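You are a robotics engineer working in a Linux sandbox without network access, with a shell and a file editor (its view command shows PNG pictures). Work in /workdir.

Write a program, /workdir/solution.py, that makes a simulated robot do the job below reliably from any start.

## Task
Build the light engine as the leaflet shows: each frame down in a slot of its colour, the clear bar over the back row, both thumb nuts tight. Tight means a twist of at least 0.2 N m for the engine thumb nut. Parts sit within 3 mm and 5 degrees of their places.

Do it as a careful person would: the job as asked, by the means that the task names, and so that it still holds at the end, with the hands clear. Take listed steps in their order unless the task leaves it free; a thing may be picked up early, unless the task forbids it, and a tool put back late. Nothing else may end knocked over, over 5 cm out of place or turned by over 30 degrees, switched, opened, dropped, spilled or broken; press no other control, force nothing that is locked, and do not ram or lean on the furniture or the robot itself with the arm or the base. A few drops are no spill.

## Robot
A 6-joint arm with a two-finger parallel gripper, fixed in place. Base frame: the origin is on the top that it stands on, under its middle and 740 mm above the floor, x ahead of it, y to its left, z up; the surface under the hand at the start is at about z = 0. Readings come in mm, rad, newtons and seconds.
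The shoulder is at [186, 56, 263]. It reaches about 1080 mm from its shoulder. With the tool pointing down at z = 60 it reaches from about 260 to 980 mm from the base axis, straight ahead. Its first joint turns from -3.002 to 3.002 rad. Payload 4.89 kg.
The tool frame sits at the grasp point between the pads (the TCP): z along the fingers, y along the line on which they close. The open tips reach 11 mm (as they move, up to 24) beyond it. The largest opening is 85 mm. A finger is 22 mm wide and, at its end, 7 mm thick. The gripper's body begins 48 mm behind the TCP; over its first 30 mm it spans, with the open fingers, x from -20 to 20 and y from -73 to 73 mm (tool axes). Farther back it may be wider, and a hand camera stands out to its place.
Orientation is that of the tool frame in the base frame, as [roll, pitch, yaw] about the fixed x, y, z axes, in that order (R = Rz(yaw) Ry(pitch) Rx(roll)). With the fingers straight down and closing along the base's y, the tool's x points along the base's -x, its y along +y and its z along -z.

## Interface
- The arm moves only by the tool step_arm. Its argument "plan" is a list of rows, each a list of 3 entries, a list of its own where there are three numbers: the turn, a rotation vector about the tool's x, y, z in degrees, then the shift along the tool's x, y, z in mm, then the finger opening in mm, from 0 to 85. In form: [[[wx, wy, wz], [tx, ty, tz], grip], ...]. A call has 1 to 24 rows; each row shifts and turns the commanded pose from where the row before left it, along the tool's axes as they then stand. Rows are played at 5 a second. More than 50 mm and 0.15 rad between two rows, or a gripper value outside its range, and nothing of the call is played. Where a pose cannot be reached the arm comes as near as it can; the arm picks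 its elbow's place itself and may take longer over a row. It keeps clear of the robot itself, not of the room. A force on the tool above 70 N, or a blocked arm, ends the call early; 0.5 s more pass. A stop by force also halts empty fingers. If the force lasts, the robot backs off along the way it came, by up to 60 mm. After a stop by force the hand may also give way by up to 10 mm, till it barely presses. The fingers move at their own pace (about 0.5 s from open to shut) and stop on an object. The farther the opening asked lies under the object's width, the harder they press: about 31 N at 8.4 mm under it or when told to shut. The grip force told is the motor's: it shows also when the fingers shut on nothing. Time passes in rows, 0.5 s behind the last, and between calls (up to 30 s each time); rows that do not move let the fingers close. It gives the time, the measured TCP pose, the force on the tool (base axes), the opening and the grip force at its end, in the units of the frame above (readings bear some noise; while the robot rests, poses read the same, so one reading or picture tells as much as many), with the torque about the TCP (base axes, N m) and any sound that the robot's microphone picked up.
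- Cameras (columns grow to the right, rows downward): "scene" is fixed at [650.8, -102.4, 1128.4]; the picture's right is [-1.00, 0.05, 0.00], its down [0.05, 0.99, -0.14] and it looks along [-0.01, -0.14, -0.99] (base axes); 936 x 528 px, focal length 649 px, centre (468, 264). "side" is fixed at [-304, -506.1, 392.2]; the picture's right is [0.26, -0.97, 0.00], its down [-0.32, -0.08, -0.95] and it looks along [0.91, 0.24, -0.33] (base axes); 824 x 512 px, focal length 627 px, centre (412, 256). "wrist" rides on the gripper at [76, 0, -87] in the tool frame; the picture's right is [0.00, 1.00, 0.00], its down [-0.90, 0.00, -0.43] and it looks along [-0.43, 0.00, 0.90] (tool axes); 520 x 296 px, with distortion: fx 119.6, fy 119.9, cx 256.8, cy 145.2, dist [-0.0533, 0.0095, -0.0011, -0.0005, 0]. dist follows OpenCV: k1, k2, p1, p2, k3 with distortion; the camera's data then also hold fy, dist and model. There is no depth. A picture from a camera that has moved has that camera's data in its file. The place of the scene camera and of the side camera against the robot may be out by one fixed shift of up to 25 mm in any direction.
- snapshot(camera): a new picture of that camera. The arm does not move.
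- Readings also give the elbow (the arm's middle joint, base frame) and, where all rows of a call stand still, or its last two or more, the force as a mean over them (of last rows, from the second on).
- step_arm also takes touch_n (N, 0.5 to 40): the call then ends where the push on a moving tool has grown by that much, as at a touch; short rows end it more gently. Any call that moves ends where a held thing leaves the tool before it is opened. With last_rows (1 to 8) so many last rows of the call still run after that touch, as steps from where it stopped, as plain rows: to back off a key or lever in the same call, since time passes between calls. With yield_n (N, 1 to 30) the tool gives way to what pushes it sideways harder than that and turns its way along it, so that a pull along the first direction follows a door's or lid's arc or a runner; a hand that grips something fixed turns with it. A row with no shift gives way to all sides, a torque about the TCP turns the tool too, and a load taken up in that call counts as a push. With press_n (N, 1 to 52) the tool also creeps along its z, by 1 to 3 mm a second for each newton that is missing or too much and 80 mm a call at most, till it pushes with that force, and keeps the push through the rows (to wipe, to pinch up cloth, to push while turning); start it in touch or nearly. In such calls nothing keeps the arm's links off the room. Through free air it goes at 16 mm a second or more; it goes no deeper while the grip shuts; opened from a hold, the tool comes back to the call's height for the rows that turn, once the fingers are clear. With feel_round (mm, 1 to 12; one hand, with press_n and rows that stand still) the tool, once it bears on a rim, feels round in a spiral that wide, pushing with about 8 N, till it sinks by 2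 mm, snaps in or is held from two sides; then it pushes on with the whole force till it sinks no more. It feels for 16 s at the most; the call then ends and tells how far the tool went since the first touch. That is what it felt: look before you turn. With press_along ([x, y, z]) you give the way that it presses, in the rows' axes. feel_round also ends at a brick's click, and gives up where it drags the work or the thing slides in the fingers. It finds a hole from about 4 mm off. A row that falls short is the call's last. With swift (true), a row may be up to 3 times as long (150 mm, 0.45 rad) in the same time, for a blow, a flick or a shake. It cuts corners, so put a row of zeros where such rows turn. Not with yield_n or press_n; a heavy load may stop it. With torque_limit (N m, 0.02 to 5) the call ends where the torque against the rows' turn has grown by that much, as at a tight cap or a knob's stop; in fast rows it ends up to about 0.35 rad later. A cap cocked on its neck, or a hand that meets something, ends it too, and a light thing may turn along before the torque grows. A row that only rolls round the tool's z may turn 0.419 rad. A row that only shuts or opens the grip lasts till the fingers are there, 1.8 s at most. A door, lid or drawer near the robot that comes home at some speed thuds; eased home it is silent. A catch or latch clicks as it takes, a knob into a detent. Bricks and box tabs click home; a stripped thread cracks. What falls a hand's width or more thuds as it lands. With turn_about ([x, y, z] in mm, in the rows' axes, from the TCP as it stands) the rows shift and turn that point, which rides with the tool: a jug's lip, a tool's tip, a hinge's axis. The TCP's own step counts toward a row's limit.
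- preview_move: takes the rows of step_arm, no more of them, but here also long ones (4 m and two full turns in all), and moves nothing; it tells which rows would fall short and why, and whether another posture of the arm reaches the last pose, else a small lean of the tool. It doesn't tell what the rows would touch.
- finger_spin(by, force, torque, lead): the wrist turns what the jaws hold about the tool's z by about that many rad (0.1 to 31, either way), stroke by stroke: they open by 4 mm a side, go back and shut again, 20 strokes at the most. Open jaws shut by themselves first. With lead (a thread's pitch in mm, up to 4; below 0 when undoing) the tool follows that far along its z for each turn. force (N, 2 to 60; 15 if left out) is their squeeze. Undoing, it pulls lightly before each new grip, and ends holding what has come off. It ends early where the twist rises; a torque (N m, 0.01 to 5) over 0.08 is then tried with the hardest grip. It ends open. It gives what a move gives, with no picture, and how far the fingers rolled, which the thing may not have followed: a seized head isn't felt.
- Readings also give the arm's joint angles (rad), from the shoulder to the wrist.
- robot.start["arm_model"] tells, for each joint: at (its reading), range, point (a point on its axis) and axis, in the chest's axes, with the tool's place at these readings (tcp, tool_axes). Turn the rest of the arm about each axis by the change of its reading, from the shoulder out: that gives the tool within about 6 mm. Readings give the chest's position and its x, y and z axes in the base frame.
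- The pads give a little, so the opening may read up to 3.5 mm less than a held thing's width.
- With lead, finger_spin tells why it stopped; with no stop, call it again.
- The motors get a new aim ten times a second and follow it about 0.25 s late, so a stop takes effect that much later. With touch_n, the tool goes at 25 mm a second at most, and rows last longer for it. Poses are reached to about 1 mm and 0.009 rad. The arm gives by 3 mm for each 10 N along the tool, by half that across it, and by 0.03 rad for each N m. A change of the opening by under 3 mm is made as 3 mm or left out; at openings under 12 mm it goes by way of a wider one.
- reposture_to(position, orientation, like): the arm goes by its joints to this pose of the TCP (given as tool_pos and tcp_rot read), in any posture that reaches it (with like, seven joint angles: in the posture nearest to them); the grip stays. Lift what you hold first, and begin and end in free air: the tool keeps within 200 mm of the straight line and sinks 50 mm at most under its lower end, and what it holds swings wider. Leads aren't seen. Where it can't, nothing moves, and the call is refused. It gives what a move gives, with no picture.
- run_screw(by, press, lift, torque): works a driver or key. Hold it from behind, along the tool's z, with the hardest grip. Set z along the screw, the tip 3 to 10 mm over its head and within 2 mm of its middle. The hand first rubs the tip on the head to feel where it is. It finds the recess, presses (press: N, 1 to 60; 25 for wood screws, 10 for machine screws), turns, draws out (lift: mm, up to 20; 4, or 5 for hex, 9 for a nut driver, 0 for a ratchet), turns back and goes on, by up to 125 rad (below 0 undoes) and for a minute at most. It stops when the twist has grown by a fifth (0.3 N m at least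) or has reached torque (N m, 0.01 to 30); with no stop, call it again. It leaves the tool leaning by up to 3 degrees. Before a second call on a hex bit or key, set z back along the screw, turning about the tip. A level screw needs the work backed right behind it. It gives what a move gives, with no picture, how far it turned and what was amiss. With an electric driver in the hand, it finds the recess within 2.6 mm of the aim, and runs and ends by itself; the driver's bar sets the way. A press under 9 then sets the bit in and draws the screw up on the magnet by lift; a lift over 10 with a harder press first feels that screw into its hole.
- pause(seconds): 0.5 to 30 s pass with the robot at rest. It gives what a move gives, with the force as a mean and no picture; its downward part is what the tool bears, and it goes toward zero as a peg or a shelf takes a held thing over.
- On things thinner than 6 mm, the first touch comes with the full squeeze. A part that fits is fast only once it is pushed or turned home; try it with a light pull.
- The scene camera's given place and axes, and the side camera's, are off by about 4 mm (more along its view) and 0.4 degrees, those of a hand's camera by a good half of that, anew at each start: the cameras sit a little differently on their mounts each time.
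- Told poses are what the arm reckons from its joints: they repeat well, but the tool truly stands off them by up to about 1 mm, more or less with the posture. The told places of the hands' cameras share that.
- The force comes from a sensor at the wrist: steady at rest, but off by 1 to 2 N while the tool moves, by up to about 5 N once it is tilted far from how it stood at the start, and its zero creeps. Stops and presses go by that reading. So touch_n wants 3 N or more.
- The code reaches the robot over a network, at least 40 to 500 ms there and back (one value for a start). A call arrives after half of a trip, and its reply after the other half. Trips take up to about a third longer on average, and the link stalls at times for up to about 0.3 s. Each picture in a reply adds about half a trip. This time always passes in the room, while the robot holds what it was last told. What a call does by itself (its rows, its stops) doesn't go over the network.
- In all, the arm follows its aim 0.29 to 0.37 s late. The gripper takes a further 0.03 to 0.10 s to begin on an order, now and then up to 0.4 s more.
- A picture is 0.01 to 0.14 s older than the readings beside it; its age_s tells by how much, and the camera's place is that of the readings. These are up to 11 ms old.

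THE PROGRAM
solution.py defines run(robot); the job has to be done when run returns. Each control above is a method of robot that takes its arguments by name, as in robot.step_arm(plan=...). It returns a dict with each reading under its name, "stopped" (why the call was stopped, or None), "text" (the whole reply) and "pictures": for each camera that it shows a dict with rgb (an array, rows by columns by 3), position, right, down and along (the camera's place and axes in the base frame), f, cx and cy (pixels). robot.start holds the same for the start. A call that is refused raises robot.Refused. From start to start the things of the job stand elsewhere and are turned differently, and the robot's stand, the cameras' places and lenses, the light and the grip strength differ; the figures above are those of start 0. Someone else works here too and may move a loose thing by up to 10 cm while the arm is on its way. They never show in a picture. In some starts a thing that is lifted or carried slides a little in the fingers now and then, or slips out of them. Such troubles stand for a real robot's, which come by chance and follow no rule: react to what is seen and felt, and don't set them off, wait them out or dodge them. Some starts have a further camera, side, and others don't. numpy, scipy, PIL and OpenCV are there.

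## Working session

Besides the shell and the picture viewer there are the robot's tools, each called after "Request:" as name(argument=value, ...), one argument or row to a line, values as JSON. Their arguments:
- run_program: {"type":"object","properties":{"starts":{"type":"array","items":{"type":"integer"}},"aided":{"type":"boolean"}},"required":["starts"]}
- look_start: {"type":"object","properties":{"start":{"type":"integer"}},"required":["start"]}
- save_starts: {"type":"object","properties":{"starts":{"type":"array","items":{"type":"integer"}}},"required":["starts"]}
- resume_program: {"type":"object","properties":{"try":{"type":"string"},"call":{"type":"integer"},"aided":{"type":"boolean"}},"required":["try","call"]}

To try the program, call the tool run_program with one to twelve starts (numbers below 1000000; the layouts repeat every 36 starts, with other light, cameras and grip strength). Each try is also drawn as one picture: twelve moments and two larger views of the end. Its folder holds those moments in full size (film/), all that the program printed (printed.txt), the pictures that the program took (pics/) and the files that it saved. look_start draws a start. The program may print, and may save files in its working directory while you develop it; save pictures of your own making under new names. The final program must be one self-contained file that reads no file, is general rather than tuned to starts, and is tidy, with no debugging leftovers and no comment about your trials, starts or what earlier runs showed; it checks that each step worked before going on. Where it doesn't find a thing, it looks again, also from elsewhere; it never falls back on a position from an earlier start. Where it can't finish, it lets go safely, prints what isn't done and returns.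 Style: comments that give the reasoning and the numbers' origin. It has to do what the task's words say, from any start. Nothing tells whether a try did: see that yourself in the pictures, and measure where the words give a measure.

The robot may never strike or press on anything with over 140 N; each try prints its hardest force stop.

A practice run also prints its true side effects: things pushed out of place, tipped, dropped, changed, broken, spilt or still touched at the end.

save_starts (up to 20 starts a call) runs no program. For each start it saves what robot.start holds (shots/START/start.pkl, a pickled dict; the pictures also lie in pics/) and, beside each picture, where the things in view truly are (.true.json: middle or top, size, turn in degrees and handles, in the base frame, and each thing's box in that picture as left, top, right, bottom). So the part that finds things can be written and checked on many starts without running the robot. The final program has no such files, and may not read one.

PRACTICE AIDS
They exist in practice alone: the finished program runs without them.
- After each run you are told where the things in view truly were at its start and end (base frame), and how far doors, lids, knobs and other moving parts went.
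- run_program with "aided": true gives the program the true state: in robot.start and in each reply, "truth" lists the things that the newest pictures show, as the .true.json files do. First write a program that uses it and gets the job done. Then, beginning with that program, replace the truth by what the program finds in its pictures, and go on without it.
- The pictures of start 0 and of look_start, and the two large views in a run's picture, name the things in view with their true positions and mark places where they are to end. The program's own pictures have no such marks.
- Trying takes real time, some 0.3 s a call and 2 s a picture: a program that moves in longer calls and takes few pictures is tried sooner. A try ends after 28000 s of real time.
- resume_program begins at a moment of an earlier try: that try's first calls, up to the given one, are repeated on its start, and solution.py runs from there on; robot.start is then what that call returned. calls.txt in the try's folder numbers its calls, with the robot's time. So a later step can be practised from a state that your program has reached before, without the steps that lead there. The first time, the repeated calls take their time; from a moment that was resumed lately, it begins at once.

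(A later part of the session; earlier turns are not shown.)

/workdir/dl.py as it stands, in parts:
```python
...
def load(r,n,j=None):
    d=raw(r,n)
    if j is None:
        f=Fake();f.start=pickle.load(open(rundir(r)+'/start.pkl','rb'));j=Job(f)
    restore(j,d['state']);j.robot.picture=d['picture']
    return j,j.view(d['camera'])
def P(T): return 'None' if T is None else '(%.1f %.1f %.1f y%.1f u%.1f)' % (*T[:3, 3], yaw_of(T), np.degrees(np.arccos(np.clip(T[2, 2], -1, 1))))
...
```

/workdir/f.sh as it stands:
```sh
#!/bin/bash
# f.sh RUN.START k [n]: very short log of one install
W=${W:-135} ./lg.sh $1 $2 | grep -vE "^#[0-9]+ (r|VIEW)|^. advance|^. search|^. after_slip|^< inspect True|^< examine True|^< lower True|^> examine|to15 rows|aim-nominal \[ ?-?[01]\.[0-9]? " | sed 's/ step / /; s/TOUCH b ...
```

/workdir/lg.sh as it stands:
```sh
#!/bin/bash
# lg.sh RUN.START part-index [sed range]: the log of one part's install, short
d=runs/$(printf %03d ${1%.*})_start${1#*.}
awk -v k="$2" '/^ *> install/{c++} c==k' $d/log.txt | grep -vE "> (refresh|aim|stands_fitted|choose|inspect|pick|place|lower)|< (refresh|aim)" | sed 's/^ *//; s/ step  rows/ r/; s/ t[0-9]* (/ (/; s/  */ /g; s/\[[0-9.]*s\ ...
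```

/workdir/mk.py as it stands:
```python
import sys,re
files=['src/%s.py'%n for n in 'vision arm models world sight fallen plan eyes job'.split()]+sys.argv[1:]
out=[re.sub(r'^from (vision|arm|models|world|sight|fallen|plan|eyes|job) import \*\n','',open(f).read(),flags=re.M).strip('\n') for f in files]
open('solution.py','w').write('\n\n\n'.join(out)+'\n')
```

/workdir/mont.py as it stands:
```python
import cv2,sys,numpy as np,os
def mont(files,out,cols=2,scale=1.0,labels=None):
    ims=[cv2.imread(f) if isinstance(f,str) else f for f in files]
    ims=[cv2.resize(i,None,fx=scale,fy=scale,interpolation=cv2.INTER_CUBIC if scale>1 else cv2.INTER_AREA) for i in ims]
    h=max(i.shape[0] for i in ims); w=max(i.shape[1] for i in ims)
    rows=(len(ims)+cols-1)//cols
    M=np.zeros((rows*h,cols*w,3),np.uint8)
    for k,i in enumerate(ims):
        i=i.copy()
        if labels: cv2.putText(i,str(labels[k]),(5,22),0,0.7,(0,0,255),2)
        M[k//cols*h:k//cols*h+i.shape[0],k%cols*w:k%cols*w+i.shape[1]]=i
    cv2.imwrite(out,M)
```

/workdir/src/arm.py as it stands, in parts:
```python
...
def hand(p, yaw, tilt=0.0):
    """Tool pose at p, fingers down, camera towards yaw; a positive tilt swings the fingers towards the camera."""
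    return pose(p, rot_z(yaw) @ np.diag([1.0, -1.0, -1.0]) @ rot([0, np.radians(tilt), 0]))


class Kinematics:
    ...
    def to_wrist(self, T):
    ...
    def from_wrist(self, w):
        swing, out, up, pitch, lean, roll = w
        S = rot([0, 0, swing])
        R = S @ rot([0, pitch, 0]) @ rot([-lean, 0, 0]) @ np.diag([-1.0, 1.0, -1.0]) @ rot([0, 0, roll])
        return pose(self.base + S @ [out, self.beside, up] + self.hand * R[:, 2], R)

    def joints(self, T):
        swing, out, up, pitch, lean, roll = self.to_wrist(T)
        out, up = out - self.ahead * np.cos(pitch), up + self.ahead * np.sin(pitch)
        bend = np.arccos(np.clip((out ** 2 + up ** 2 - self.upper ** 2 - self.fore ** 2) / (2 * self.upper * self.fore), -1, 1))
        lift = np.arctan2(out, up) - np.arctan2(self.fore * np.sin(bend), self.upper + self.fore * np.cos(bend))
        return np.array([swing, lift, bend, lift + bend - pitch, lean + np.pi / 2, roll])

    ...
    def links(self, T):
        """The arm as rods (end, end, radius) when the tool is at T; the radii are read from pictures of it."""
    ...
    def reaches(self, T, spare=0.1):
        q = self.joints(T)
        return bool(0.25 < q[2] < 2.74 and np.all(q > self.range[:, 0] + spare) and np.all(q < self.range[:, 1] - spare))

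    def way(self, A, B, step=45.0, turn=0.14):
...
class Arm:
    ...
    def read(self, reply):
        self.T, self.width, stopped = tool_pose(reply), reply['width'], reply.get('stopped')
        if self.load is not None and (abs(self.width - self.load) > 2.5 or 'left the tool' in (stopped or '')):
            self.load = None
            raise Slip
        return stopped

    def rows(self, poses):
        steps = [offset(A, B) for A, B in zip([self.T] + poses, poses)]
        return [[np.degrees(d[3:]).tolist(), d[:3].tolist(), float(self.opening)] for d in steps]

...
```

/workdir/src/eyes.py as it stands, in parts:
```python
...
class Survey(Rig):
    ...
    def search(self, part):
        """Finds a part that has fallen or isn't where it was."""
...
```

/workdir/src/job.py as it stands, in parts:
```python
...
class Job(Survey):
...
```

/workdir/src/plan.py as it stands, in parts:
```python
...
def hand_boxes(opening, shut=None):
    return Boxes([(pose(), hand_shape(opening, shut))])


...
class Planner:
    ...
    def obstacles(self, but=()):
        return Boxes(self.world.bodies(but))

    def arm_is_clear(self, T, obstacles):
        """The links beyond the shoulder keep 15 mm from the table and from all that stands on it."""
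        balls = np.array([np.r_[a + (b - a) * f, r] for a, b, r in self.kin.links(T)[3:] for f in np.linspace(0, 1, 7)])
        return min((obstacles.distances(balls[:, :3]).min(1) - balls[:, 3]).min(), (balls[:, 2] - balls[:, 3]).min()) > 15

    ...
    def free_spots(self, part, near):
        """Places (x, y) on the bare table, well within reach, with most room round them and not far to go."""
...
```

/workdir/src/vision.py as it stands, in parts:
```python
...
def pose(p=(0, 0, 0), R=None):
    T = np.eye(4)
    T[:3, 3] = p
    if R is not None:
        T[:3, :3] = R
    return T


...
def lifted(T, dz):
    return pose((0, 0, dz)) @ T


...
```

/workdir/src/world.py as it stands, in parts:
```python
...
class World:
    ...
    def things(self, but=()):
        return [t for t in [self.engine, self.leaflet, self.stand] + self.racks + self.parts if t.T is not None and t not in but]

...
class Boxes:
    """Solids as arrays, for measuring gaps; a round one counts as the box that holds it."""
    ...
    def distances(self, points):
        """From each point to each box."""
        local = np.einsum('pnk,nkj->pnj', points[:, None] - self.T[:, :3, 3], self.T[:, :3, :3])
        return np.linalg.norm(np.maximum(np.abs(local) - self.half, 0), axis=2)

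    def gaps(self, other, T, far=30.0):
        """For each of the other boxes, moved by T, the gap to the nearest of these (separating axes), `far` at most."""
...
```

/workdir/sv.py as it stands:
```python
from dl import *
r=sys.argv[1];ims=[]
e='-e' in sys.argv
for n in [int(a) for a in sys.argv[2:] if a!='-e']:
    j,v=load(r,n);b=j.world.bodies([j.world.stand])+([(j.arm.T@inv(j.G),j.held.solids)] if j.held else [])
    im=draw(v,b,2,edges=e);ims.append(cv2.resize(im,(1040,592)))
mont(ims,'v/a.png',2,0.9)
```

```bash
cd /workdir && cat > t28.py <<'E'
import sys,re,glob
# one line per drop: where it was found and what was done
for d in sorted(glob.glob('runs/%03d_*'%int(sys.argv[1]))):
    if len(sys.argv)>2 and d.split('start')[1] not in sys.argv[2:]: continue
    txt=open(d+'/log.txt').read()
    for k,blk in enumerate(re.split(r'^ *> install',txt,flags=re.M)[1:]):
        if 'after_slip' not in blk and 'FAILED' not in blk and blk.count('> advance')<2: continue
        name=re.match(r' <(\w+)',blk).group(1);out=[]
        post=blk[blk.find('after_slip'):] if 'after_slip' in blk else blk
        last=None;pr=None
        for l in post.split('\n'):
            l=l.strip()
            if m:=re.match(r'= presence \((\S+) (\S+) (\S+) y\S+ u(\S+)\) (\S+)',l): pr='(%.0f %.0f %.0f u%.0f)'%tuple(map(float,m.groups()[:4]))
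            if l.startswith('< examine'): out.append(pr if 'True' in l else 'x')
            if m:=re.match(r'< choose Move\(w(\d+) \(.*? u(\S+)\) o\d+ -> \(.*? u(\S+)\) o\d+ (\w+)',l): last='w%s:%.0f>%.0f%s'%(m.group(1),180-float(m.group(2)),180-float(m.group(3)),m.group(4)[0])
            if l.startswith('< choose None'): out.append('NONE')
            if l.startswith('< inspect False'): out.append('!insp')
            if l.startswith('< pick'): out.append(last+('' if 'True' in l else '!pick'))
            if l.startswith('< place False'): out.append('!place')
            if 'fe3' in l: out.append('feel')
            if l.startswith('> unload'): out.append('unload')
            if l.startswith('> after_slip'): out.append('SLIP')
            if l.startswith('< stands_fitted False'): out.append('!fit')
        res=re.search(r'RESULT (\d+) \w+ (\w+)',blk)
        print(d.split('start')[1],res.group(1) if res else k,name,res.group(2) if res else '-',' '.join(out)[:int(__import__('os').environ.get('W',150))])
E
python3 t28.py 24
```

```text
0 4 brown FAILED x (654 -580 54 u90) !insp (669 -580 52 u88) !insp (696 -583 54 u89) !insp (712 -588 60 u107) w40:58>8N!pick (712 -590 63 u105) !insp (713 -590 64 u106
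0 7 yellow FAILED (512 -537 2 u90) w36:0>0N w36:0>0N w36:0>0N w36:0>0N w36:0>0N w36:0>0N w36:0>0N w36:0>0N w36:0>0N
0 8 purple ok (804 -411 2 u90) w36:0>0N w36:60>30r w36:0>0e
0 11 teal FAILED (498 -502 17 u90) NONE (498 -502 17 u90) NONE (498 -502 18 u90) NONE (498 -502 18 u90) NONE (498 -502 18 u90) NONE (498 -502 18 u90) NONE (498 -502 18
0 17 bar ok (606 -155 1 u0) !insp (607 -155 2 u0) w14:0>0e !fit x (598 -456 51 u0)
0 18 nut ok (840 -254 20 u180) w25:38>52N w25:45>45e
10 0 prism ok (396 -349 19 u90) w30:45>45e
10 2 green ok (389 -244 29 u90) w6:45>45e
10 5 brown FAILED (468 -71 111 u90) w6:30>60r!pick (496 -90 50 u81) w40:61>8N!pick (658 -83 71 u90) NONE (641 -83 72 u90) NONE (641 -83 71 u90) NONE (641 -83 72 u90) NO
10 6 brown FAILED (679 -82 64 u88) w36:67>60r!pick x (544 -85 53 u88) w40:59>8N!pick (485 -84 60 u106) w40:58>8N!pick (680 -79 61 u91) !insp x (484 -84 59 u101) w36:64>
10 8 purple FAILED (465 -232 30 u90) w40:8>60N w36:0>0N w36:0>0N w36:0>0N w36:0>0N w36:0>0N w36:0>0N w36:0>0N w36:0>0N
10 10 orange ok (464 -206 27 u58) w6:50>30e!pick (465 -206 27 u56) w6:48>38e feel
10 12 pink FAILED (860 -288 17 u90) w40:30>60N w36:0>0N w36:0>0N w36:0>0N w36:0>0N w36:0>0N w36:0>0N w36:0>0N w36:0>0N
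10 14 white FAILED (746 -74 60 u86) w40:41>0N!pick x (958 -296 2 u90) w36:8>8N feel feel feel w36:60>30r !insp (487 -81 62 u92) w36:65>0N!pick (485 -80 60 u102) !insp x 
10 15 fan ok (771 -159 6 u90) w40:45>45e!pick (747 -145 6 u90) w40:45>45e!pick (747 -145 6 u90) w40:22>68N w12:22>22e
10 16 lens ok (1028 -229 0 u0) w6:22>22e
10 17 bar ok (540 -416 3 u0) !insp (564 -420 2 u0) w14:0>0e feel feel feel !fit (548 -195 54 u0)
12 0 prism ok (211 -462 -0 u0) w30:0>0e
12 2 green FAILED (314 -167 6 u90) w36:8>8N w36:0>0N w36:0>0N w36:0>0N w36:0>0N w36:0>0N w36:0>0N w36:0>0N w36:0>0N
12 3 blue ok (717 -327 19 u90) w6:45>45e feel
12 4 brown ok (660 -117 70 u90) w40:60>30N!pick (748 -367 6 u0) w36:0>0e
12 6 brown FAILED (517 -118 57 u94) NONE (647 -119 60 u89) NONE (660 -117 70 u90) w40:60>30N!pick (399 -389 6 u90) w40:8>8N!pick (404 -413 5 u90) w36:0>0N w36:0>0N w36:
12 8 purple FAILED (428 -233 50 u151) NONE (428 -233 50 u151) NONE (428 -233 50 u151) NONE (429 -233 50 u151) NONE (428 -233 50 u151) NONE (428 -233 50 u151) NONE (428 -
12 11 teal ok (709 -149 16 u92) w40:15>30N w36:60>30r w36:0>0e
12 14 white FAILED (711 -118 86 u180) !insp (778 -519 14 u88) w36:2>0N!pick (772 -509 30 u126) w40:36>45N!pick (746 -511 10 u90) w40:0>0N !place unload (480 -644 18 u90)
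12 15 fan ok (555 -336 10 u90) w40:60>30e
12 16 lens ok (578 -366 2 u0) w40:0>0e
12 17 bar FAILED x (593 -105 72 u53) w14:53>0e!pick (564 -115 56 u90) NONE x x x (564 -126 49 u43) w14:43>0e!pick (570 -134 57 u96) NONE (565 -135 56 u95) NONE x x x x
14 0 prism ok (237 -85 -1 u0) w30:22>22e
14 2 green ok (282 -168 4 u78) w36:3>15N w36:60>30e
14 5 brown FAILED (470 -10 51 u82) !insp (430 -2 62 u105) w40:53>15N!pick (583 -7 72 u120) !insp (603 -22 28 u85) !insp (617 -9 70 u90) w40:52>38N!pick (603 -22 47 u22)
14 7 yellow FAILED (592 -206 15 u90) w36:0>0N w36:0>0N w36:0>0N w36:0>0N w36:0>0N w36:0>0N w36:0>0N SLIP (852 -26 3 u90) w36:0>0N
14 11 teal ok (787 -152 11 u19) w36:19>0e feel
14 14 white FAILED (605 -11 67 u90) !insp (609 -10 61 u90) !insp (590 -12 54 u90) !insp (597 -12 73 u129) !insp (577 -8 63 u90) w40:52>38N!pick x x (501 -13 48 u70) w36:
14 15 fan ok (616 -247 13 u0) w40:0>0e
14 16 lens ok (423 -288 9 u0) w40:0>0e
14 17 bar FAILED (516 -401 17 u0) w14:0>0e!pick (504 -415 16 u0) w14:0>0e!pick (504 -436 14 u0) w14:0>0e!pick (501 -436 15 u0) w14:0>0e!pick (506 -436 17 u0) w14:15>15
16 0 prism FAILED NONE (60 -252 1 u0) NONE (61 -252 1 u0) NONE (60 -252 0 u0) NONE (61 -252 1 u0) NONE (61 -252 1 u0) NONE (61 -252 1 u0) NONE (61 -252 0 u0) NONE (61 -
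16 3 blue ok (684 -375 6 u90) w36:8>8N w36:45>45e
16 6 brown ok (470 -51 53 u88) w40:59>8N!pick (365 -310 12 u92) w40:14>0N w36:60>30r w6:8>8e
16 8 purple ok (259 -271 36 u90) w6:45>45e
16 17 bar ok !insp w14:0>0e feel
21 6 brown ok (329 -208 5 u0) w36:0>0e
21 10 orange ok (402 -179 -1 u0) w6:0>0e
21 15 fan ok (945 -209 6 u90) w40:45>45e
21 18 nut ok (409 -269 12 u90) w25:45>45e
25 1 red ok (797 -365 -2 u0) w36:0>0e
25 3 blue ok (575 -362 14 u50) w36:27>22r feel w36:0>0e
25 4 brown FAILED (620 -563 55 u91) w40:51>15N!pick (532 -572 60 u90) w36:58>8N!pick (487 -577 71 u90) w40:52>38N!pick (532 -572 60 u90) w36:57>0N!pick (506 -574 61 u89
25 5 brown ok w6:8>8e feel feel feel feel !place unload (530 -574 59 u88) !insp x (665 -561 51 u82) w40:58>8N!pick x (622 -565 54 u87) w40:55>8N!pick x (707 -55 -1 
25 8 purple ok (799 -439 -2 u0) w6:0>0e
25 9 orange ok (838 -466 -0 u0) w36:0>0e
25 13 white FAILED (477 -579 63 u87) w36:59>0N!pick (463 -579 62 u93) w36:58>0N!pick (436 -582 66 u93) !insp (453 -570 40 u28) w36:2>30e!pick (448 -583 70 u90) !insp (44
9 0 prism ok (482 -477 17 u90) w30:45>45e
9 1 red FAILED 
9 4 brown ok (556 -65 56 u93) NONE x (485 -153 14 u90) w36:0>0N w36:60>30r w36:0>0e
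9 5 brown FAILED (541 -62 60 u104) w36:65>0N!pick (325 -201 3 u90) w40:0>0N w36:0>0N w36:0>0N w36:0>0N w36:0>0N w36:0>0N w36:0>0N w36:0>0N
9 6 brown FAILED (699 -66 62 u92) NONE (689 -66 60 u89) w36:63>52r!pick (728 -66 61 u92) w36:66>60r!pick (687 -62 58 u84) w36:54>8N!pick (698 -63 60 u95) !insp (732 -6
9 11 teal FAILED (588 -197 25 u90) w6:52>68r!pick (586 -198 26 u89) NONE (586 -198 26 u89) NONE (586 -198 26 u90) NONE (587 -198 25 u88) w6:52>68r!pick (585 -201 24 u9
9 13 white ok (690 -63 57 u85) !insp (706 -248 26 u92) w40:33>0N feel feel feel feel !place unload (450 -574 9 u90) w36:52>38e
9 14 white ok (727 -64 61 u93) w36:61>0N!pick x (585 -44 110 u89) w6:22>68r!pick x x (316 -28 21 u90) !insp !insp (309 9 40 u116) !insp (433 -538 4 u90) w36:52>38e
9 15 fan ok (874 -202 6 u90) w40:52>38e
9 19 nut FAILED NONE (361 -190 -0 u0) NONE (361 -190 -0 u0) NONE (361 -190 -0 u0) NONE (361 -190 0 u0) NONE (361 -190 -0 u0) NONE (361 -190 0 u0) NONE (361 -190 1 u0)
```

```bash
cd /workdir && export OMP_NUM_THREADS=1 OPENBLAS_NUM_THREADS=1 && vs(){ ./lg.sh $1 $2 | awk '/^> examine/{c++} c=='${3:-1}' && /VIEW/{printf "%s ",$3; n++; if(n==3) exit}'; }; vs 24.12 9; echo; vs 24.9 20; echo; vs 24.16 1; echo;  vs 24.14 18; echo; vs 24.12 18; echo; python3 t27.py 24.12 8 429,-223,22 $(vs 24.12 9); cp v/a.png v/p1.png; python3 t27.py 24.9 19 361,-190,10 $(vs 24.9 20); cp v/a.png v/p2.png;  python3 t27.py 24.16 0 61,-252,10 $(vs 24.16 1); cp v/a.png v/p3.png; python3 -c "
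import cv2,numpy as np
ims=[cv2.imread('v/p%d.png'%k) for k in (1,2,3)];W=max(i.shape[1] for i in ims)
cv2.imwrite('v/a.png',cv2.resize(np.vstack([np.pad(i,((0,0),(0,W-i.shape[1]),(0,0))) for i in ims]),None,fx=.75,fy=.75,interpolation=cv2.INTER_AREA))"
```

```text
139 140 141 
363 364 365 
18 19 20 
288 289 290 
335 336 337 
[[   0.93   -0.32    0.18  428.49]
 [  -0.37   -0.81    0.46 -233.36]
 [  -0.01   -0.49   -0.87   50.34]
 [   0.      0.      0.      1.  ]] (583.4 -141.2 -0.0 y0.0 u0.0)
sifted 4612
Counter({(np.int64(36), 'gap1'): 190, (np.int64(36), 'gap0'): 190, (np.int64(36), 'ok'): 20})
engine 1 None
rack 5 None
rack 3 None
None 0 []
None 0 []
None 0 []
[[   0.22    0.98    0.    361.07]
 [  -0.98    0.22    0.   -190.35]
 [   0.     -0.      1.     -0.14]
 [   0.      0.      0.      1.  ]] (625.8 -90.3 -0.0 y-0.9 u0.0)
sifted 368
Counter({(np.int64(25), 'reach'): 236, (np.int64(25), 'ok'): 60, (np.int64(25), 'gap4'): 36, (np.int64(25), 'gap8'): 36})
engine 1 (np.int64(25), '(352.4 -190.0 30.8 y-2.3 u165.0)', '(705.2 -198.8 94.0 y29.8 u165.0)')
None 16 (np.int64(25), '(352.4 -190.0 30.8 y-2.3 u165.0)', '(448.8 -475.5 31.1 y0.0 u165.0)')
None 64 None
None 16 None
[[   0.13    0.99   -0.     60.28]
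 [  -0.99    0.13    0.   -252.17]
 [   0.      0.      1.      0.79]
 [   0.      0.      0.      1.  ]] (495.1 -75.0 -0.0 y-0.1 u0.0)
sifted 5010
Counter({(np.int64(30), 'reach'): 396, (np.int64(30), 'arm'): 4})
engine 1 None
None 16 (np.int64(30), '(63.8 -278.1 26.2 y97.7 u120.0)', '(22.8 -407.7 25.4 y90.0 u120.0)')
None 64 (np.int64(30), '(63.3 -274.6 30.6 y97.7 u112.5)', '(91.7 -492.6 37.6 y45.0 u157.5)')
None 16 None
```

View /workdir/v/a.png

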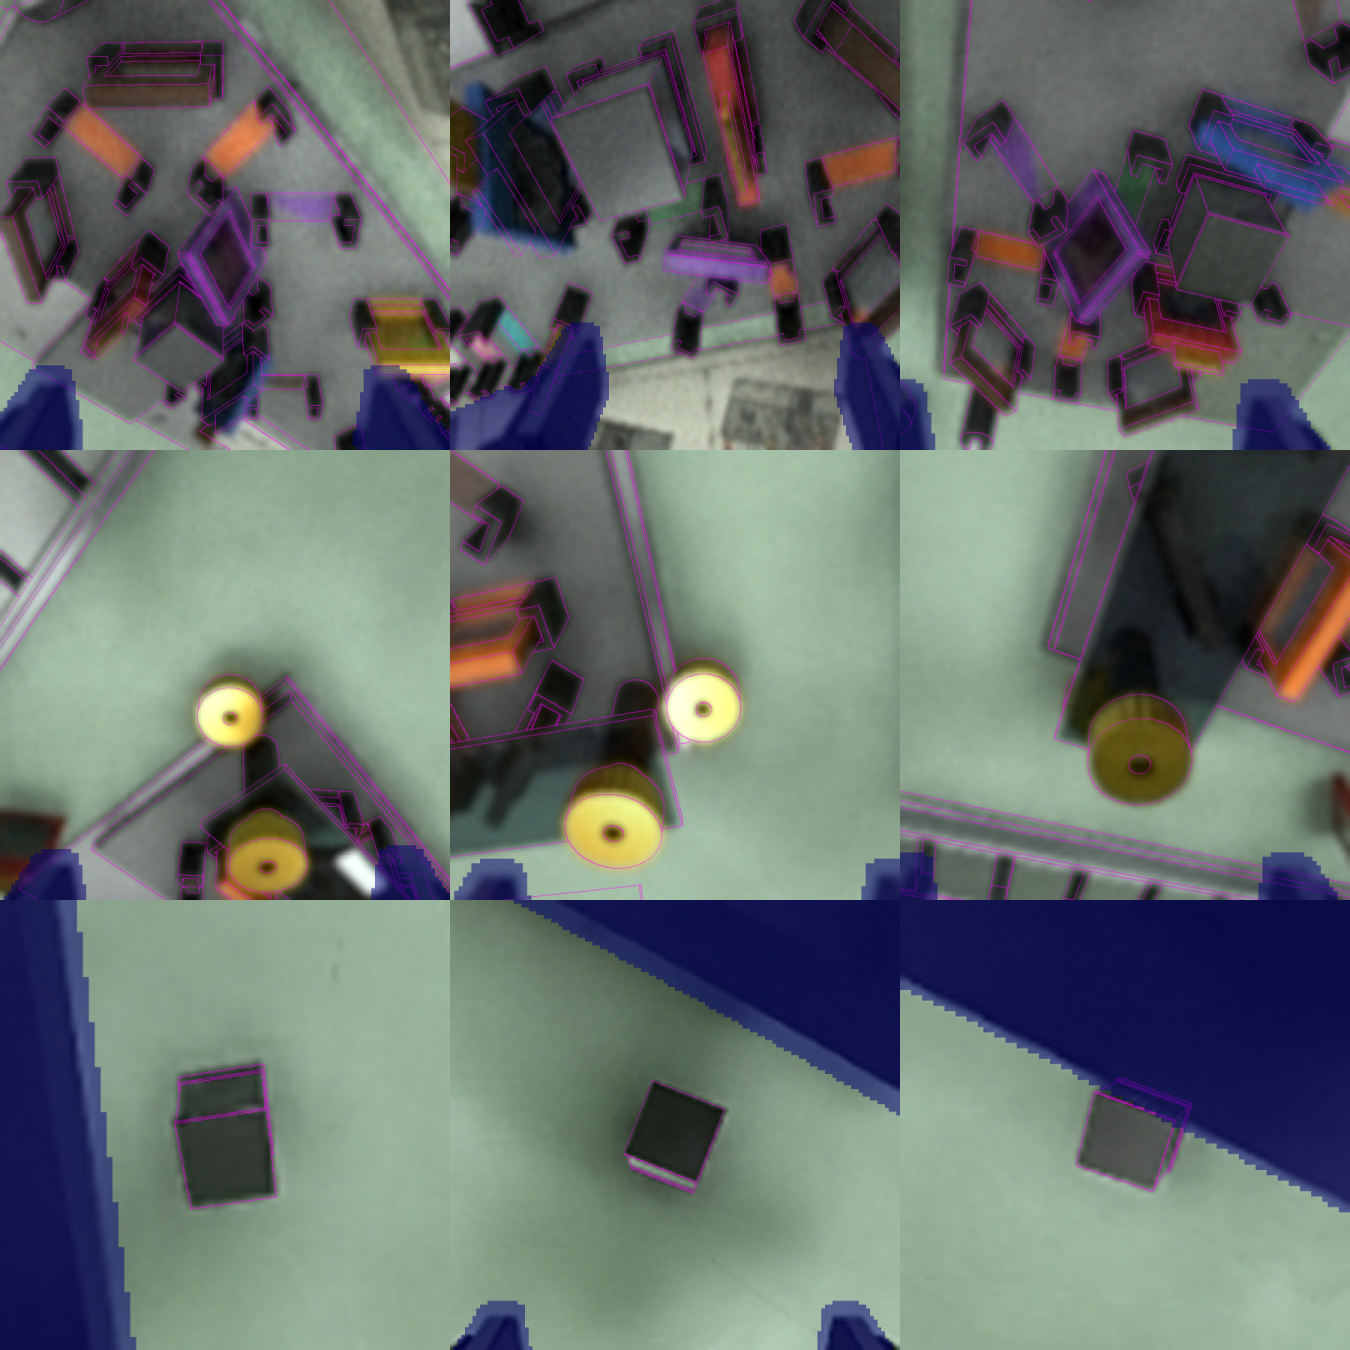

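```bash
cd /workdir && export OMP_NUM_THREADS=1 OPENBLAS_NUM_THREADS=1 && W=260 ./lg.sh 24.16 1 | head -14; W=230 ./lg.sh 24.9 20 | head -16; grep -n "spot" runs/024_start16/log.txt | head -3 | cut -c1-400;  grep -n "spot" runs/024_start9/log.txt | cut -c1-400; python3 - <<'E'
import json
for t in json.load(open('shots/16/pics/000_scene.true.json')) if False else []: print(t)
import glob
print(glob.glob('shots/16/*')+glob.glob('shots/16/pics/*'))
E
```

```text
> install <prism (62.7 -252.1 0.0 y99.0 u0.0)> (-52.0 0.0 12.0 y0.0 u0.0)
> advance <prism (62.7 -252.1 0.0 y99.0 u0.0)> (-52.0 0.0 12.0 y0.0 u0.0)
= NOROUTE (220.8 -196.0 140.4 y-0.7 u179.9) (64.7 -264.8 69.6 y99.0 u120.0)
= NOROUTE (64.7 -264.8 69.6 y99.0 u120.0) (30.3 -394.3 84.6 y90.0 u120.0)
= NOROUTE (220.8 -196.0 140.4 y-0.7 u179.9) (66.9 -278.9 84.8 y99.0 u120.0)
= NOROUTE (66.9 -278.9 84.8 y99.0 u120.0) (30.3 -408.6 99.8 y90.0 u120.0)
< choose None 
< advance None 
> advance <prism None> (-52.0 0.0 12.0 y0.0 u0.0)
> search <prism None>
#35 r1 (220.8 -196.1 140.5 y-0.7 u179.9) F [-0.8 -0.9 -0.4] w85.2 
#37 r5 (90.8 -322.1 138.9 y-1.2 u160.3) F [-0.2 -1. -1.2] w85.2 
#38 VIEW 14 wrist
#39 VIEW 15 scene
> install <nut (361.1 -189.8 0.0 y2.4 u0.0)> (164.0 76.0 63.0 y0.0 u0.0)
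> advance <nut (361.1 -189.8 0.0 y2.4 u0.0)> (164.0 76.0 63.0 y0.0 u0.0)
= NOROUTE (349.5 -190.3 75.2 y-177.6 u165.0) (702.7 -200.2 111.2 y-150.2 u165.0)
= NOROUTE (349.5 -190.3 75.2 y-177.6 u165.0) (704.5 -202.6 111.2 y-135.2 u165.0)
= NOROUTE (349.5 -190.3 75.2 y-177.6 u165.0) (701.5 -197.4 111.2 y-165.2 u165.0)
= NOROUTE (349.5 -190.3 75.2 y-177.6 u165.0) (706.9 -204.5 111.2 y-120.2 u165.0)
= NOROUTE (349.5 -190.3 75.2 y-177.6 u165.0) (701.1 -194.4 111.2 y179.8 u165.0)
= NOROUTE (349.5 -190.3 75.2 y-177.6 u165.0) (445.9 -475.5 90.3 y-180.0 u165.0)
= NOROUTE (349.5 -190.3 75.2 y-177.6 u165.0) (596.3 -478.5 90.3 y-165.0 u165.0)
= NOROUTE (349.5 -190.3 75.2 y-177.6 u165.0) (595.9 -475.5 90.3 y-180.0 u165.0)
= NOROUTE (349.5 -190.3 75.2 y-177.6 u165.0) (446.3 -478.5 90.3 y-165.0 u165.0)
= NOROUTE (349.5 -190.3 75.2 y-177.6 u165.0) (446.3 -472.5 90.3 y165.0 u165.0)
< choose None 
< advance None 
> advance <nut None> (164.0 76.0 63.0 y0.0 u0.0)
> search <nut None>
16:  = spot {<rack None>:(736.7 -261.4 0.0 y-5.0 u0.0) <bar None>:(535.1 -500.9 0.0 y4.0 u0.0) <fan None>:(816.9 -458.0 0.0 y99.0 u0.0) <nut None>:(160.7 -388.9 0.0 y-4.0 u0.0) <nut None>:(289.6 -484.4 0.0 y-4.0 u0.0) <rack None>:(264.9 -267.7 0.0 y-1.0 u0.0) <lens None>:(839.8 -200.9 0.0 y-99.0 u0.0)}
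23:  = spot {<prism None>:(62.7 -252.1 0.0 y99.0 u0.0)}
1369:        = spot {<lens None>:(841.0 -271.7 0.0 y-95.0 u0.0)}
16:  = spot {<rack None>:(806.2 -254.9 0.0 y-175.0 u0.0) <nut None>:(320.3 -449.1 0.0 y10.0 u0.0) <prism None>:(428.9 -573.5 0.0 y79.0 u0.0) <bar None>:(681.0 -538.6 0.0 y157.0 u0.0) <fan None>:(1007.9 -371.9 0.0 y49.0 u0.0) <rack None>:(263.8 -246.3 0.0 y4.0 u0.0) <nut None>:(364.3 -190.3 0.0 y8.0 u0.0) <lens None>:(908.4 -115.4 0.0 y-141.0 u0.0)}
['shots/16/start.pkl', 'shots/16/pics', 'shots/16/pics/000_wrist.true.json', 'shots/16/pics/000_scene.png', 'shots/16/pics/000_side.true.json', 'shots/16/pics/000_wrist.json', 'shots/16/pics/000_scene.json', 'shots/16/pics/000_scene.true.json', 'shots/16/pics/000_wrist.png', 'shots/16/pics/000_side.json', 'shots/16/pics/000_side.png']
```

```bash
cd /workdir && export OMP_NUM_THREADS=1 OPENBLAS_NUM_THREADS=1 && cat > tt.py <<'E'
from dl import *
j,v=load('24.16',13);w=j.world;pl=j.planner;k=pl.kin;part=w.parts[0];print(P(part.T),k.range,k.upper,k.fore,k.beside,k.ahead,k.hand)
ob=pl.obstacles([part])
for yaw in (99,-81):
  for tilt in (0,15,22,30,37,45,52,60):
    T=hand((62.7,-252,12),yaw,tilt*(1 if yaw>0 else -1))@pose((0,0,-12))
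    balls=[[ (ob.distances((a+(b-a)*f)[None]).min()-r, (a+(b-a)*f)[2]-r) for f in np.linspace(0,1,7)] for a,b,r in k.links(T)[3:]]
    print(yaw,tilt,k.joints(T),k.reaches(T),k.reaches(lifted(T,45)),pl.arm_is_clear(T,ob),np.array(balls)[:,:,0].min(1),ob.gaps(hand_boxes(44),T).min())
j,v=load('24.12',141);w=j.world;pl=j.planner;part=w.parts[8];print(w.bench.round().tolist(),pl.free_spots(part,np.array([428,-233,30])),[(t.name,P(t.T)) for t in w.things() if not getattr(t,'fitted',0) and not getattr(t,'rack',0)])
E
python3 tt.py; python3 -c "
import json;[print(t) for t in json.load(open('/workdir/shots/16/pics/000_side.true.json'))['things'] if 'prism' in str(t)]" 2>&1 | cut -c1-300
```

```text
(62.7 -252.1 0.0 y99.0 u0.0) [[-2.97  2.97]
 [-1.66  1.95]
 [ 0.03  2.86]
 [-1.15  4.76]
 [-2.97  2.97]
 [-3.05  3.05]] 425.01018298249585 391.95374298283224 133.95254 100.03793999999999 242.01057
99 0 [-2.12  0.4   2.87  3.27  1.57 -0.71] False False False [-36.34 -13.44  24.27  81.73  30.93] -0.1885860901389549
99 15 [-1.97  0.31  2.68  2.77  1.71 -0.54] True True False [  3.11   0.34 -17.96 116.21  53.36] 17.01019164979478
99 22 [-1.92  0.34  2.59  2.59  1.75 -0.47] True True False [  2.78  -1.37 -21.2  127.46  64.8 ] 24.47565322555293
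99 30 [-1.87  0.39  2.49  2.4   1.79 -0.4 ] True True False [  1.87   8.56   6.03 138.5   78.09] 30.0
99 37 [-1.84  0.45  2.4   2.24  1.82 -0.35] True True False [  0.6   15.42  39.31 152.56  89.71] 30.0
99 45 [-1.82  0.52  2.3   2.08  1.85 -0.29] True True False [ -1.33  22.    76.97 139.87  80.3 ] 30.0
99 52 [-1.8   0.59  2.21  1.94  1.87 -0.24] True True False [  3.36  27.2  108.27 122.02  66.81] 30.0
99 60 [-1.78  0.68  2.12  1.78  1.89 -0.19] True True True [ 19.23  42.12 141.37 103.14  51.48] 30.0
-81 0 [-2.12  0.4   2.87  3.27  1.57  2.43] False False False [-36.34 -13.44  24.27  81.73  30.93] -0.1885860901389833
-81 15 [-1.97  0.31  2.68  2.77  1.71  2.6 ] True True False [  3.11   0.34 -17.96 116.21  53.36] 15.724321229377404
-81 22 [-1.92  0.34  2.59  2.59  1.75  2.67] True True False [  2.78  -1.37 -21.2  127.46  64.8 ] 23.062814837034256
-81 30 [-1.87  0.39  2.49  2.4   1.79  2.74] True True False [  1.87   8.56   6.03 138.5   78.09] 30.0
-81 37 [-1.84  0.45  2.4   2.24  1.82  2.79] True True False [  0.6   15.42  39.31 152.56  89.71] 30.0
-81 45 [-1.82  0.52  2.3   2.08  1.85  2.85] True True False [ -1.33  22.    76.97 139.87  80.3 ] 30.0
-81 52 [-1.8   0.59  2.21  1.94  1.87  2.9 ] True True False [  3.36  27.2  108.27 122.02  66.81] 30.0
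-81 60 [-1.78  0.68  2.12  1.78  1.89  2.95] True True True [ 19.23  42.12 141.37 103.14  51.48] 30.0
[[1190.0, -428.0], [1183.0, 47.0], [1183.0, 60.0], [1180.0, 68.0], [1155.0, 100.0], [1139.0, 105.0], [174.0, 115.0], [111.0, 110.0], [-183.0, -201.0], [-184.0, -202.0], [-186.0, -335.0], [-191.0, -690.0], [-190.0, -694.0], [-189.0, -703.0], [-188.0, -709.0], [-187.0, -719.0], [-185.0, -734.0], [-181.0, -739.0], [1103.0, -737.0], [1111.0, -737.0], [1126.0, -737.0], [1150.0, -737.0], [1152.0, -737.0], [1154.0, -737.0], [1180.0, -717.0], [1182.0, -715.0], [1183.0, -712.0], [1188.0, -683.0]] [array([ 469.31, -258.73]), array([ 469.31, -408.73])] [('engine', '(499.3 -270.0 -0.0 y0.4 u0.0)'), ('leaflet', '(583.4 -141.2 -0.0 y0.0 u0.0)'), ('stand', '(0.0 0.0 0.0 y0.0 u0.0)'), ('rack', '(746.5 -294.6 0.0 y-178.5 u0.0)'), ('rack', '(210.5 -307.8 -0.0 y19.7 u0.0)'), ('fan', '(761.6 -472.0 0.0 y18.9 u0.0)'), ('lens', '(901.5 -251.7 0.0 y92.0 u0.0)'), ('bar', '(496.0 -499.2 -0.0 y-3.7 u0.0)'), ('nut', '(293.9 -143.4 0.0 y2.9 u0.0)'), ('nut', '(189.5 -143.9 -0.0 y-3.8 u0.0)')]
{'name': 'combining prism', 'centre': [61.0, -253.0, 17.0], 'size': [30.0, 30.0, 34.0], 'yaw': 8.0, 'tilt': 0, 'foot_top_z': [0.0, 34.0], 'box': [314, 251, 335, 272]}
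```

```bash
cd /workdir && cat > x11.py <<'E'
def run(robot):
    import pickle
    j = Job(robot); k = j.kin; rng = np.random.default_rng(1); out = []
    def prev(corners):
        a = j.arm
        ways = [k.way(A, B) for A, B in zip([a.T] + corners, corners)]
        every = int(np.ceil(sum(map(len, ways)) / (24 - len(ways))))
        poses = [T for way in ways for T in way[::-every][::-1]]
        r = robot.preview_move(plan=a.rows(poses)); return len(poses), r['text'][:400]
    cases = [hand((62.7, -252, 12), 99, t) @ pose((0, 0, -12)) for t in (10, 15, 22, 30, 37, 45, 52, 60)]
    while len(cases) < 260:
        a, r = rng.uniform(-2.3, 0.3), rng.uniform(170, 380)
        T = hand((60 + r * np.cos(a), r * np.sin(a), rng.uniform(20, 140)), rng.uniform(0, 360), rng.uniform(-50, 50))
        if k.reaches(T, 0.02): cases.append(T)
    for T in cases:
        W = k.to_wrist(T); up = k.from_wrist(W + (0, 120, 100, 0, 0, 0))
        try: out.append((T, *prev([up, T])))
        except Exception as e: out.append((T, 0, repr(e)))
    pickle.dump(out, open('prev.pkl', 'wb'))
E
python3 mk.py x11.py
```

```text
(no output)
```

Request:
run_program(
  starts=[16],
)

```text
start 16: the program ran to its end; ended at 24 s after 260 calls; force stops 0; side effects: none; picture: runs/025_start16/film.png
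truly, at the start (base frame, mm): relay lens middle [263.0, -376.0, 26.0], turned -1.0 degrees; red picture panel middle [264.0, -340.0, 31.0], turned -1.0 degrees; fold mirror middle [265.0, -304.0, 26.0], turned -1.0 degrees; purple dichroic mirror middle [266.0, -268.0, 26.0], turned -1.0 degrees; fold mirror middle [266.0, -232.0, 26.0], turned -1.0 degrees; relay lens middle [267.0, -196.0, 26.0], turned -1.0 degrees; green picture panel middle [268.0, -160.0, 31.0], turned -1.0 degrees; lens array middle [727.0, -368.0, 26.0], turned -5.0 degrees; fold mirror middle [730.0, -332.0, 26.0], turned -5.0 degrees; blue picture panel middle [733.0, -296.0, 31.0], turned -5.0 degrees; polarising plate middle [736.0, -260.0, 26.0], turned -5.0 degrees; yellow dichroic mirror middle [739.0, -224.0, 26.0], turned -5.0 degrees; lens array middle [742.0, -189.0, 26.0], turned -5.0 degrees; condenser lens middle [745.0, -153.0, 26.0], turned -5.0 degrees; combining prism middle [61.0, -253.0, 17.0], turned 8.0 degrees; flanged zoom lens middle [839.0, -200.0, 24.0], turned -98.0 degrees
truly, at the end (base frame, mm): relay lens middle [263.0, -376.0, 26.0], turned -1.0 degrees; red picture panel middle [264.0, -340.0, 31.0], turned -1.0 degrees; fold mirror middle [265.0, -304.0, 26.0], turned -1.0 degrees; purple dichroic mirror middle [266.0, -268.0, 26.0], turned -1.0 degrees; fold mirror middle [266.0, -232.0, 26.0], turned -1.0 degrees; relay lens middle [267.0, -196.0, 26.0], turned -1.0 degrees; green picture panel middle [268.0, -160.0, 31.0], turned -1.0 degrees; lens array middle [727.0, -368.0, 26.0], turned -5.0 degrees; fold mirror middle [730.0, -332.0, 26.0], turned -5.0 degrees; blue picture panel middle [733.0, -296.0, 31.0], turned -5.0 degrees; polarising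 plate middle [736.0, -260.0, 26.0], turned -5.0 degrees; yellow dichroic mirror middle [739.0, -224.0, 26.0], turned -5.0 degrees; lens array middle [742.0, -189.0, 26.0], turned -5.0 degrees; condenser lens middle [745.0, -153.0, 26.0], turned -5.0 degrees; combining prism middle [61.0, -253.0, 17.0], turned 8.0 degrees; flanged zoom lens middle [839.0, -200.0, 24.0], turned -98.0 degrees
```

```bash
cd /workdir && export OMP_NUM_THREADS=1 OPENBLAS_NUM_THREADS=1 && cat > tt.py <<'E'
from dl import *
import re
j,v=load('24.16',13);w=j.world;pl=j.planner;k=pl.kin
out=pickle.load(open('runs/025_start16/prev.pkl','rb'))
plate=Boxes([(pose(),w.stand.solids[:1])]);st=Boxes([(pose(),w.stand.solids)])
rows=[]
for n,(T,m,txt) in enumerate(out):
    L=k.links(T)
    pts=[np.array([a+(b-a)*f for f in np.linspace(0,1,15)]) for a,b,r in L]
    mast=[ (np.hypot(*(p[:,:2]-(-82,-173)).T)-30-r).min() for p,(a,b,r) in zip(pts,L)]
    pl_=[ (plate.distances(p).min()-r) for p,(a,b,r) in zip(pts,L)]
    hg=st.gaps(hand_boxes(85),T,60).min()
    ok='every row' in txt
    rows.append((ok,min(mast[2:]),min(pl_[4:]),hg,k.joints(T)[2],n))
    if n<8: print(ok,np.round(mast,0),np.round(pl_[4:],0),hg,txt[:150].replace('\n',' '))
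R=np.array(rows)
print('ok with least mast',R[R[:,0]>0][np.argsort(R[R[:,0]>0,1])[:8]])
print('ok with least plate',R[R[:,0]>0][np.argsort(R[R[:,0]>0,2])[:5]])
print('ok with least hand',R[R[:,0]>0][np.argsort(R[R[:,0]>0,3])[:5]])
B=R[(R[:,0]==0)&(R[:,1:4].min(1)>-5)]
print('bad though clear',len(B),len(R));
for b in B[:25]: T,m,txt=out[int(b[5])];print(b,k.joints(T),m,txt[:110].replace('\n',' '))
E
python3 tt.py
```

```text
False [128. 130. 121.  10.   6.  -7. 116. 109.] [130. 132. 128.  45.] 12.372637371371523 would fall short: row 9, 10, 11, 12, 13, 14, 15 (row 9: the arm would meet the robot's body; short by 27.0 mm and 0.122 rad; no clear posture reaches 
False [128. 130. 129.  13.   1. -18. 125. 119.] [133. 135. 132.  53.] 17.01019164979478 would fall short: row 11, 12, 13, 14, 15 (row 11: the arm would meet the robot's body; short by 14.0 mm and 0.07 rad; no clear posture reaches the las
False [128. 130. 134.  10.   7. -11. 136. 132.] [134. 136. 139.  65.] 24.47565322555293 would fall short: row 13, 14, 15 (row 13: the arm would meet the robot's body; short by 4.0 mm and 0.0 rad; no clear posture reaches the last pose fro
True [128. 130. 137.   4.  16.  17. 149. 147.] [135. 136. 149.  78.] 31.270145360450062 every row is in reach
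True [128. 130. 139.   1.  22.  47. 164. 160.] [140. 140. 158.  90.] 35.897177839235326 every row is in reach
True [128. 130. 144.   4.  28.  83. 186. 174.] [148. 147. 170. 103.] 41.48379087276919 every row is in reach
True [128. 130. 148.  14.  38. 113. 206. 185.] [157. 156. 181. 114.] 44.79989535106034 every row is in reach
True [128. 130. 151.  32.  55. 145. 230. 195.] [170. 168. 194. 126.] 45.19870496387319 every row is in reach
ok with least mast [[  1.    -2.89 155.55  60.     2.29 258.  ]
 [  1.     0.68  89.71  35.9    2.4    4.  ]
 [  1.     1.79 141.39  35.13   2.34  95.  ]
 [  1.     3.73  78.09  31.27   2.49   3.  ]
 [  1.     4.33 102.79  41.48   2.3    5.  ]
 [  1.     5.83 224.27  60.     2.04 233.  ]
 [  1.     9.97 123.74  37.67   2.6  181.  ]
 [  1.    14.4  113.94  44.8    2.21   6.  ]]
ok with least plate [[  1.   244.9   72.21  60.     2.73  45.  ]
 [  1.    70.78  73.13  60.     2.64  11.  ]
 [  1.    81.12  74.7   29.92   2.65 242.  ]
 [  1.    61.82  75.95  23.97   2.68 116.  ]
 [  1.    85.35  76.62  17.56   2.73  26.  ]]
ok with least hand [[  1.    69.92  93.25   2.28   2.52  47.  ]
 [  1.    50.84 102.82  10.68   2.66 196.  ]
 [  1.    27.93 106.51  12.02   2.53  13.  ]
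 [  1.    65.89  97.93  13.23   2.62 159.  ]
 [  1.    72.98  87.85  13.27   2.38 178.  ]]
bad though clear 9 260
[  0.     3.74 130.39  -1.68   2.71  16.  ] [-2.28 -0.21  2.71  2.54  1.72 -1.79] 13 would fall short: row 4, 5, 6, 7, 8, 9, 10, 11, 12, 13 (row 4: the arm would meet the robot's body; short by 4
[  0.    -4.38 101.06  13.03   2.73  43.  ] [-2.18 -0.03  2.73  2.62  1.46 -2.17] 11 would fall short: row 4, 5, 6, 7, 8, 9, 10, 11 (row 4: the arm would meet the robot's body; short by 17.0 mm a
[  0.     0.5  167.71  60.     2.49 112.  ] [-1.91  0.14  2.49  2.62  1.6  -1.06] 11 would fall short: row 10, 11 (row 10: the arm would meet the robot's body; short by 17.0 mm and 0.0 rad; no cl
[  0.     6.14 117.22  26.24   2.53 124.  ] [-1.86  0.17  2.53  2.48  1.95 -1.02] 11 would fall short: row 11 (row 11: the arm would meet the robot's body; short by 20.0 mm and 0.0 rad; no clear 
[  0.    13.62  85.33  10.19   2.69 177.  ] [-1.85 -0.13  2.69  2.14  1.29 -2.6 ] 11 would fall short: row 8, 9, 10, 11 (row 8: the arm would meet the robot's body; short by 23.0 mm and 0.0 rad; 
[  0.    -4.46 144.42  60.     2.55 182.  ] [-1.89  0.13  2.55  2.63  1.62 -0.83] 12 would fall short: row 11, 12 (row 11: the arm would meet the robot's body; short by 34.0 mm and 0.0 rad; no cl
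[  0.     2.75 115.32   6.45   2.27 203.  ] [-2.65  0.22  2.27  1.83  1.42  0.19] 13 would fall short: row 5, 6, 7, 8, 9, 10, 11, 12, 13 (row 5: the arm would meet the robot's body; short by 5.0 
[  0.     8.75 137.85  18.06   2.69 218.  ] [-2.   -0.26  2.69  2.37  1.45 -2.05] 9 would fall short: row 4, 5 (row 4: the arm would meet the robot's body; short by 23.0 mm and 0.017 rad; anothe
[  0.    13.12 107.3   13.37   2.72 235.  ] [-1.88 -0.06  2.72  2.64  1.49 -1.91] 9 would fall short: row 5, 6, 7, 8, 9 (row 5: the arm would meet the robot's body; short by 12.0 mm and 0.0 rad;
```

```bash
cd /workdir && export OMP_NUM_THREADS=1 OPENBLAS_NUM_THREADS=1 && W=125 ./f.sh 24.14 18 16; W=125 ./f.sh 24.10 18 50 | tail -32; python3 sv.py 24.14 288 290 && cp v/a.png v/p1.png && python3 sv.py 24.12 335 336 && python3 -c "
import cv2,numpy as np
cv2.imwrite('v/a.png',cv2.resize(np.vstack([cv2.imread('v/p1.png'),cv2.imread('v/a.png')]),None,fx=.8,fy=.8,interpolation=cv2.INTER_AREA))"
```

```text
> install <bar (500 -390 -0 y1 u0)> (0 76 52 y0 u0)
< choose Move(w14 (500 -390 28 y1 u180) o28 -> (499 -143 80 y0 u180) o28 engine) 
= presence (490 -392 -0 y0 u0) 0.60
#1430 to5 (489 -393 28 y0 u179) F [ 0 -0 -0.1] w27 
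< pick True 
DROPPED bar (510 -250 106 y0 u179)
= peaks [[ 500 -398 10. ] [620 -18 36.4] [470 -8 40. ] [ 455 -243 22. ] [ 645 -163 22. ] [830 -33 10.
= presence (515 -401 16 y177 u0) 1.96
= presence (513 -401 16 y176 u0) 0.26
#1464 to5 (513 -401 46 y177 u179) F [-0 -0 0.3] w28 
< pick False 
= peaks [[ 525 -418 10. ] [620 -13 40. ] [470 -8 40. ] [ 115 -243 10. ] [ 450 -318 14. ] [ 645 -158 2
= presence (503 -415 16 y-2 u0) 1.83
= presence (503 -415 16 y-2 u0) 0.35
#1495 to5 (503 -415 45 y-2 u179) F [-0 -0 2.5] w28 
< pick False 
= peaks [[ 621 -432 10. ] [ 496 -407 10. ] [ 551 -417 10. ] [676 -87 40. ] [ 496 -622 10. ] [526 -87 
= presence (564 -419 2 y-9 u0) 1.80
= presence (564 -419 2 y-8 u0) 0.26
#2080 to5 (564 -420 32 y171 u179) F [ 1. -1 1. ] w28 
< pick True 
= aim-nominal [-2 -0 2.5] [-0 -0 0.1]
#2088 to6 (547 -193 108 y-179 u179) F [ 1 -1 0. ] w14 
#2089 to8 (548 -193 94 y-179 u179) F [ 1 -0 2.5] w14 STOP 13: T
#2090 to8 (548 -193 94 y-180 u179) F [ 1 -2 1.9] w14 STOP 4: T
#2091 pr9,fe3 (549 -193 93 y179 u179) F [-5 0 7.8] w14 time: 3189 tool_pos: [549.5, -193.6, 93.4
#2092 to8 (549 -193 93 y179 u179) F [-1 -1. -0.1] w14 STOP 4: T
< lower False 
#2098 to6 (550 -193 109 y-179 u179) F [-2 -0 1.8] w14 
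#2099 to8 (549 -193 100 y-179 u179) F [-1 -0 1.1] w14 STOP 9: T
#2100 to8 (549 -193 101 y-179 u179) F [-1 -0 3. ] w14 STOP 3: T
#2101 pr9,fe3 (549 -192 92 y180 u178) F [ 0 -1 1.2] w14 STOP 2: it sank and bears again, or is hel
#2102 to8 (549 -192 92 y-179 u178) F [ 0 -1 1.7] w14 STOP 4: T
< lower False 
= aim-nominal [-2 -0 1.8] [-0 -1 0.1]
#2108 to6 (546 -193 107 y-179 u179) F [ 0 -0 0.1] w14 
#2109 to8 (547 -193 93 y179 u179) F [ 1 -1. -0.1] w14 STOP 14: T
#2110 to8 (547 -193 92 y179 u179) F [ 0 -0 1.2] w14 STOP 5: T
#2111 to8 (547 -193 92 y179 u179) F [ 0 -0 -0.3] w14 STOP 4: T
#2112 pr9,fe3 (548 -195 91 y179 u176) F [-0 0. 8.3] w14 time: 3232 tool_pos: [548.6, -195.9, 91.9]
#2113 to8 (548 -195 92 y179 u176) F [-0 0 1.1] w14 STOP 3: T
< place True 
= presence (551 -194 56 y-0 u2) 0.59
< stands_fitted False 
= peaks [[ 516 -177 22. ] [ 656 -187 22.1] [ 391 -177 22. ] [681 -87 40. ] [521 -87 40. ] [ 176 -382 
= presence (548 -194 54 y0 u0) 0.76
< install None 
RESULT 17 bar ok 126
```

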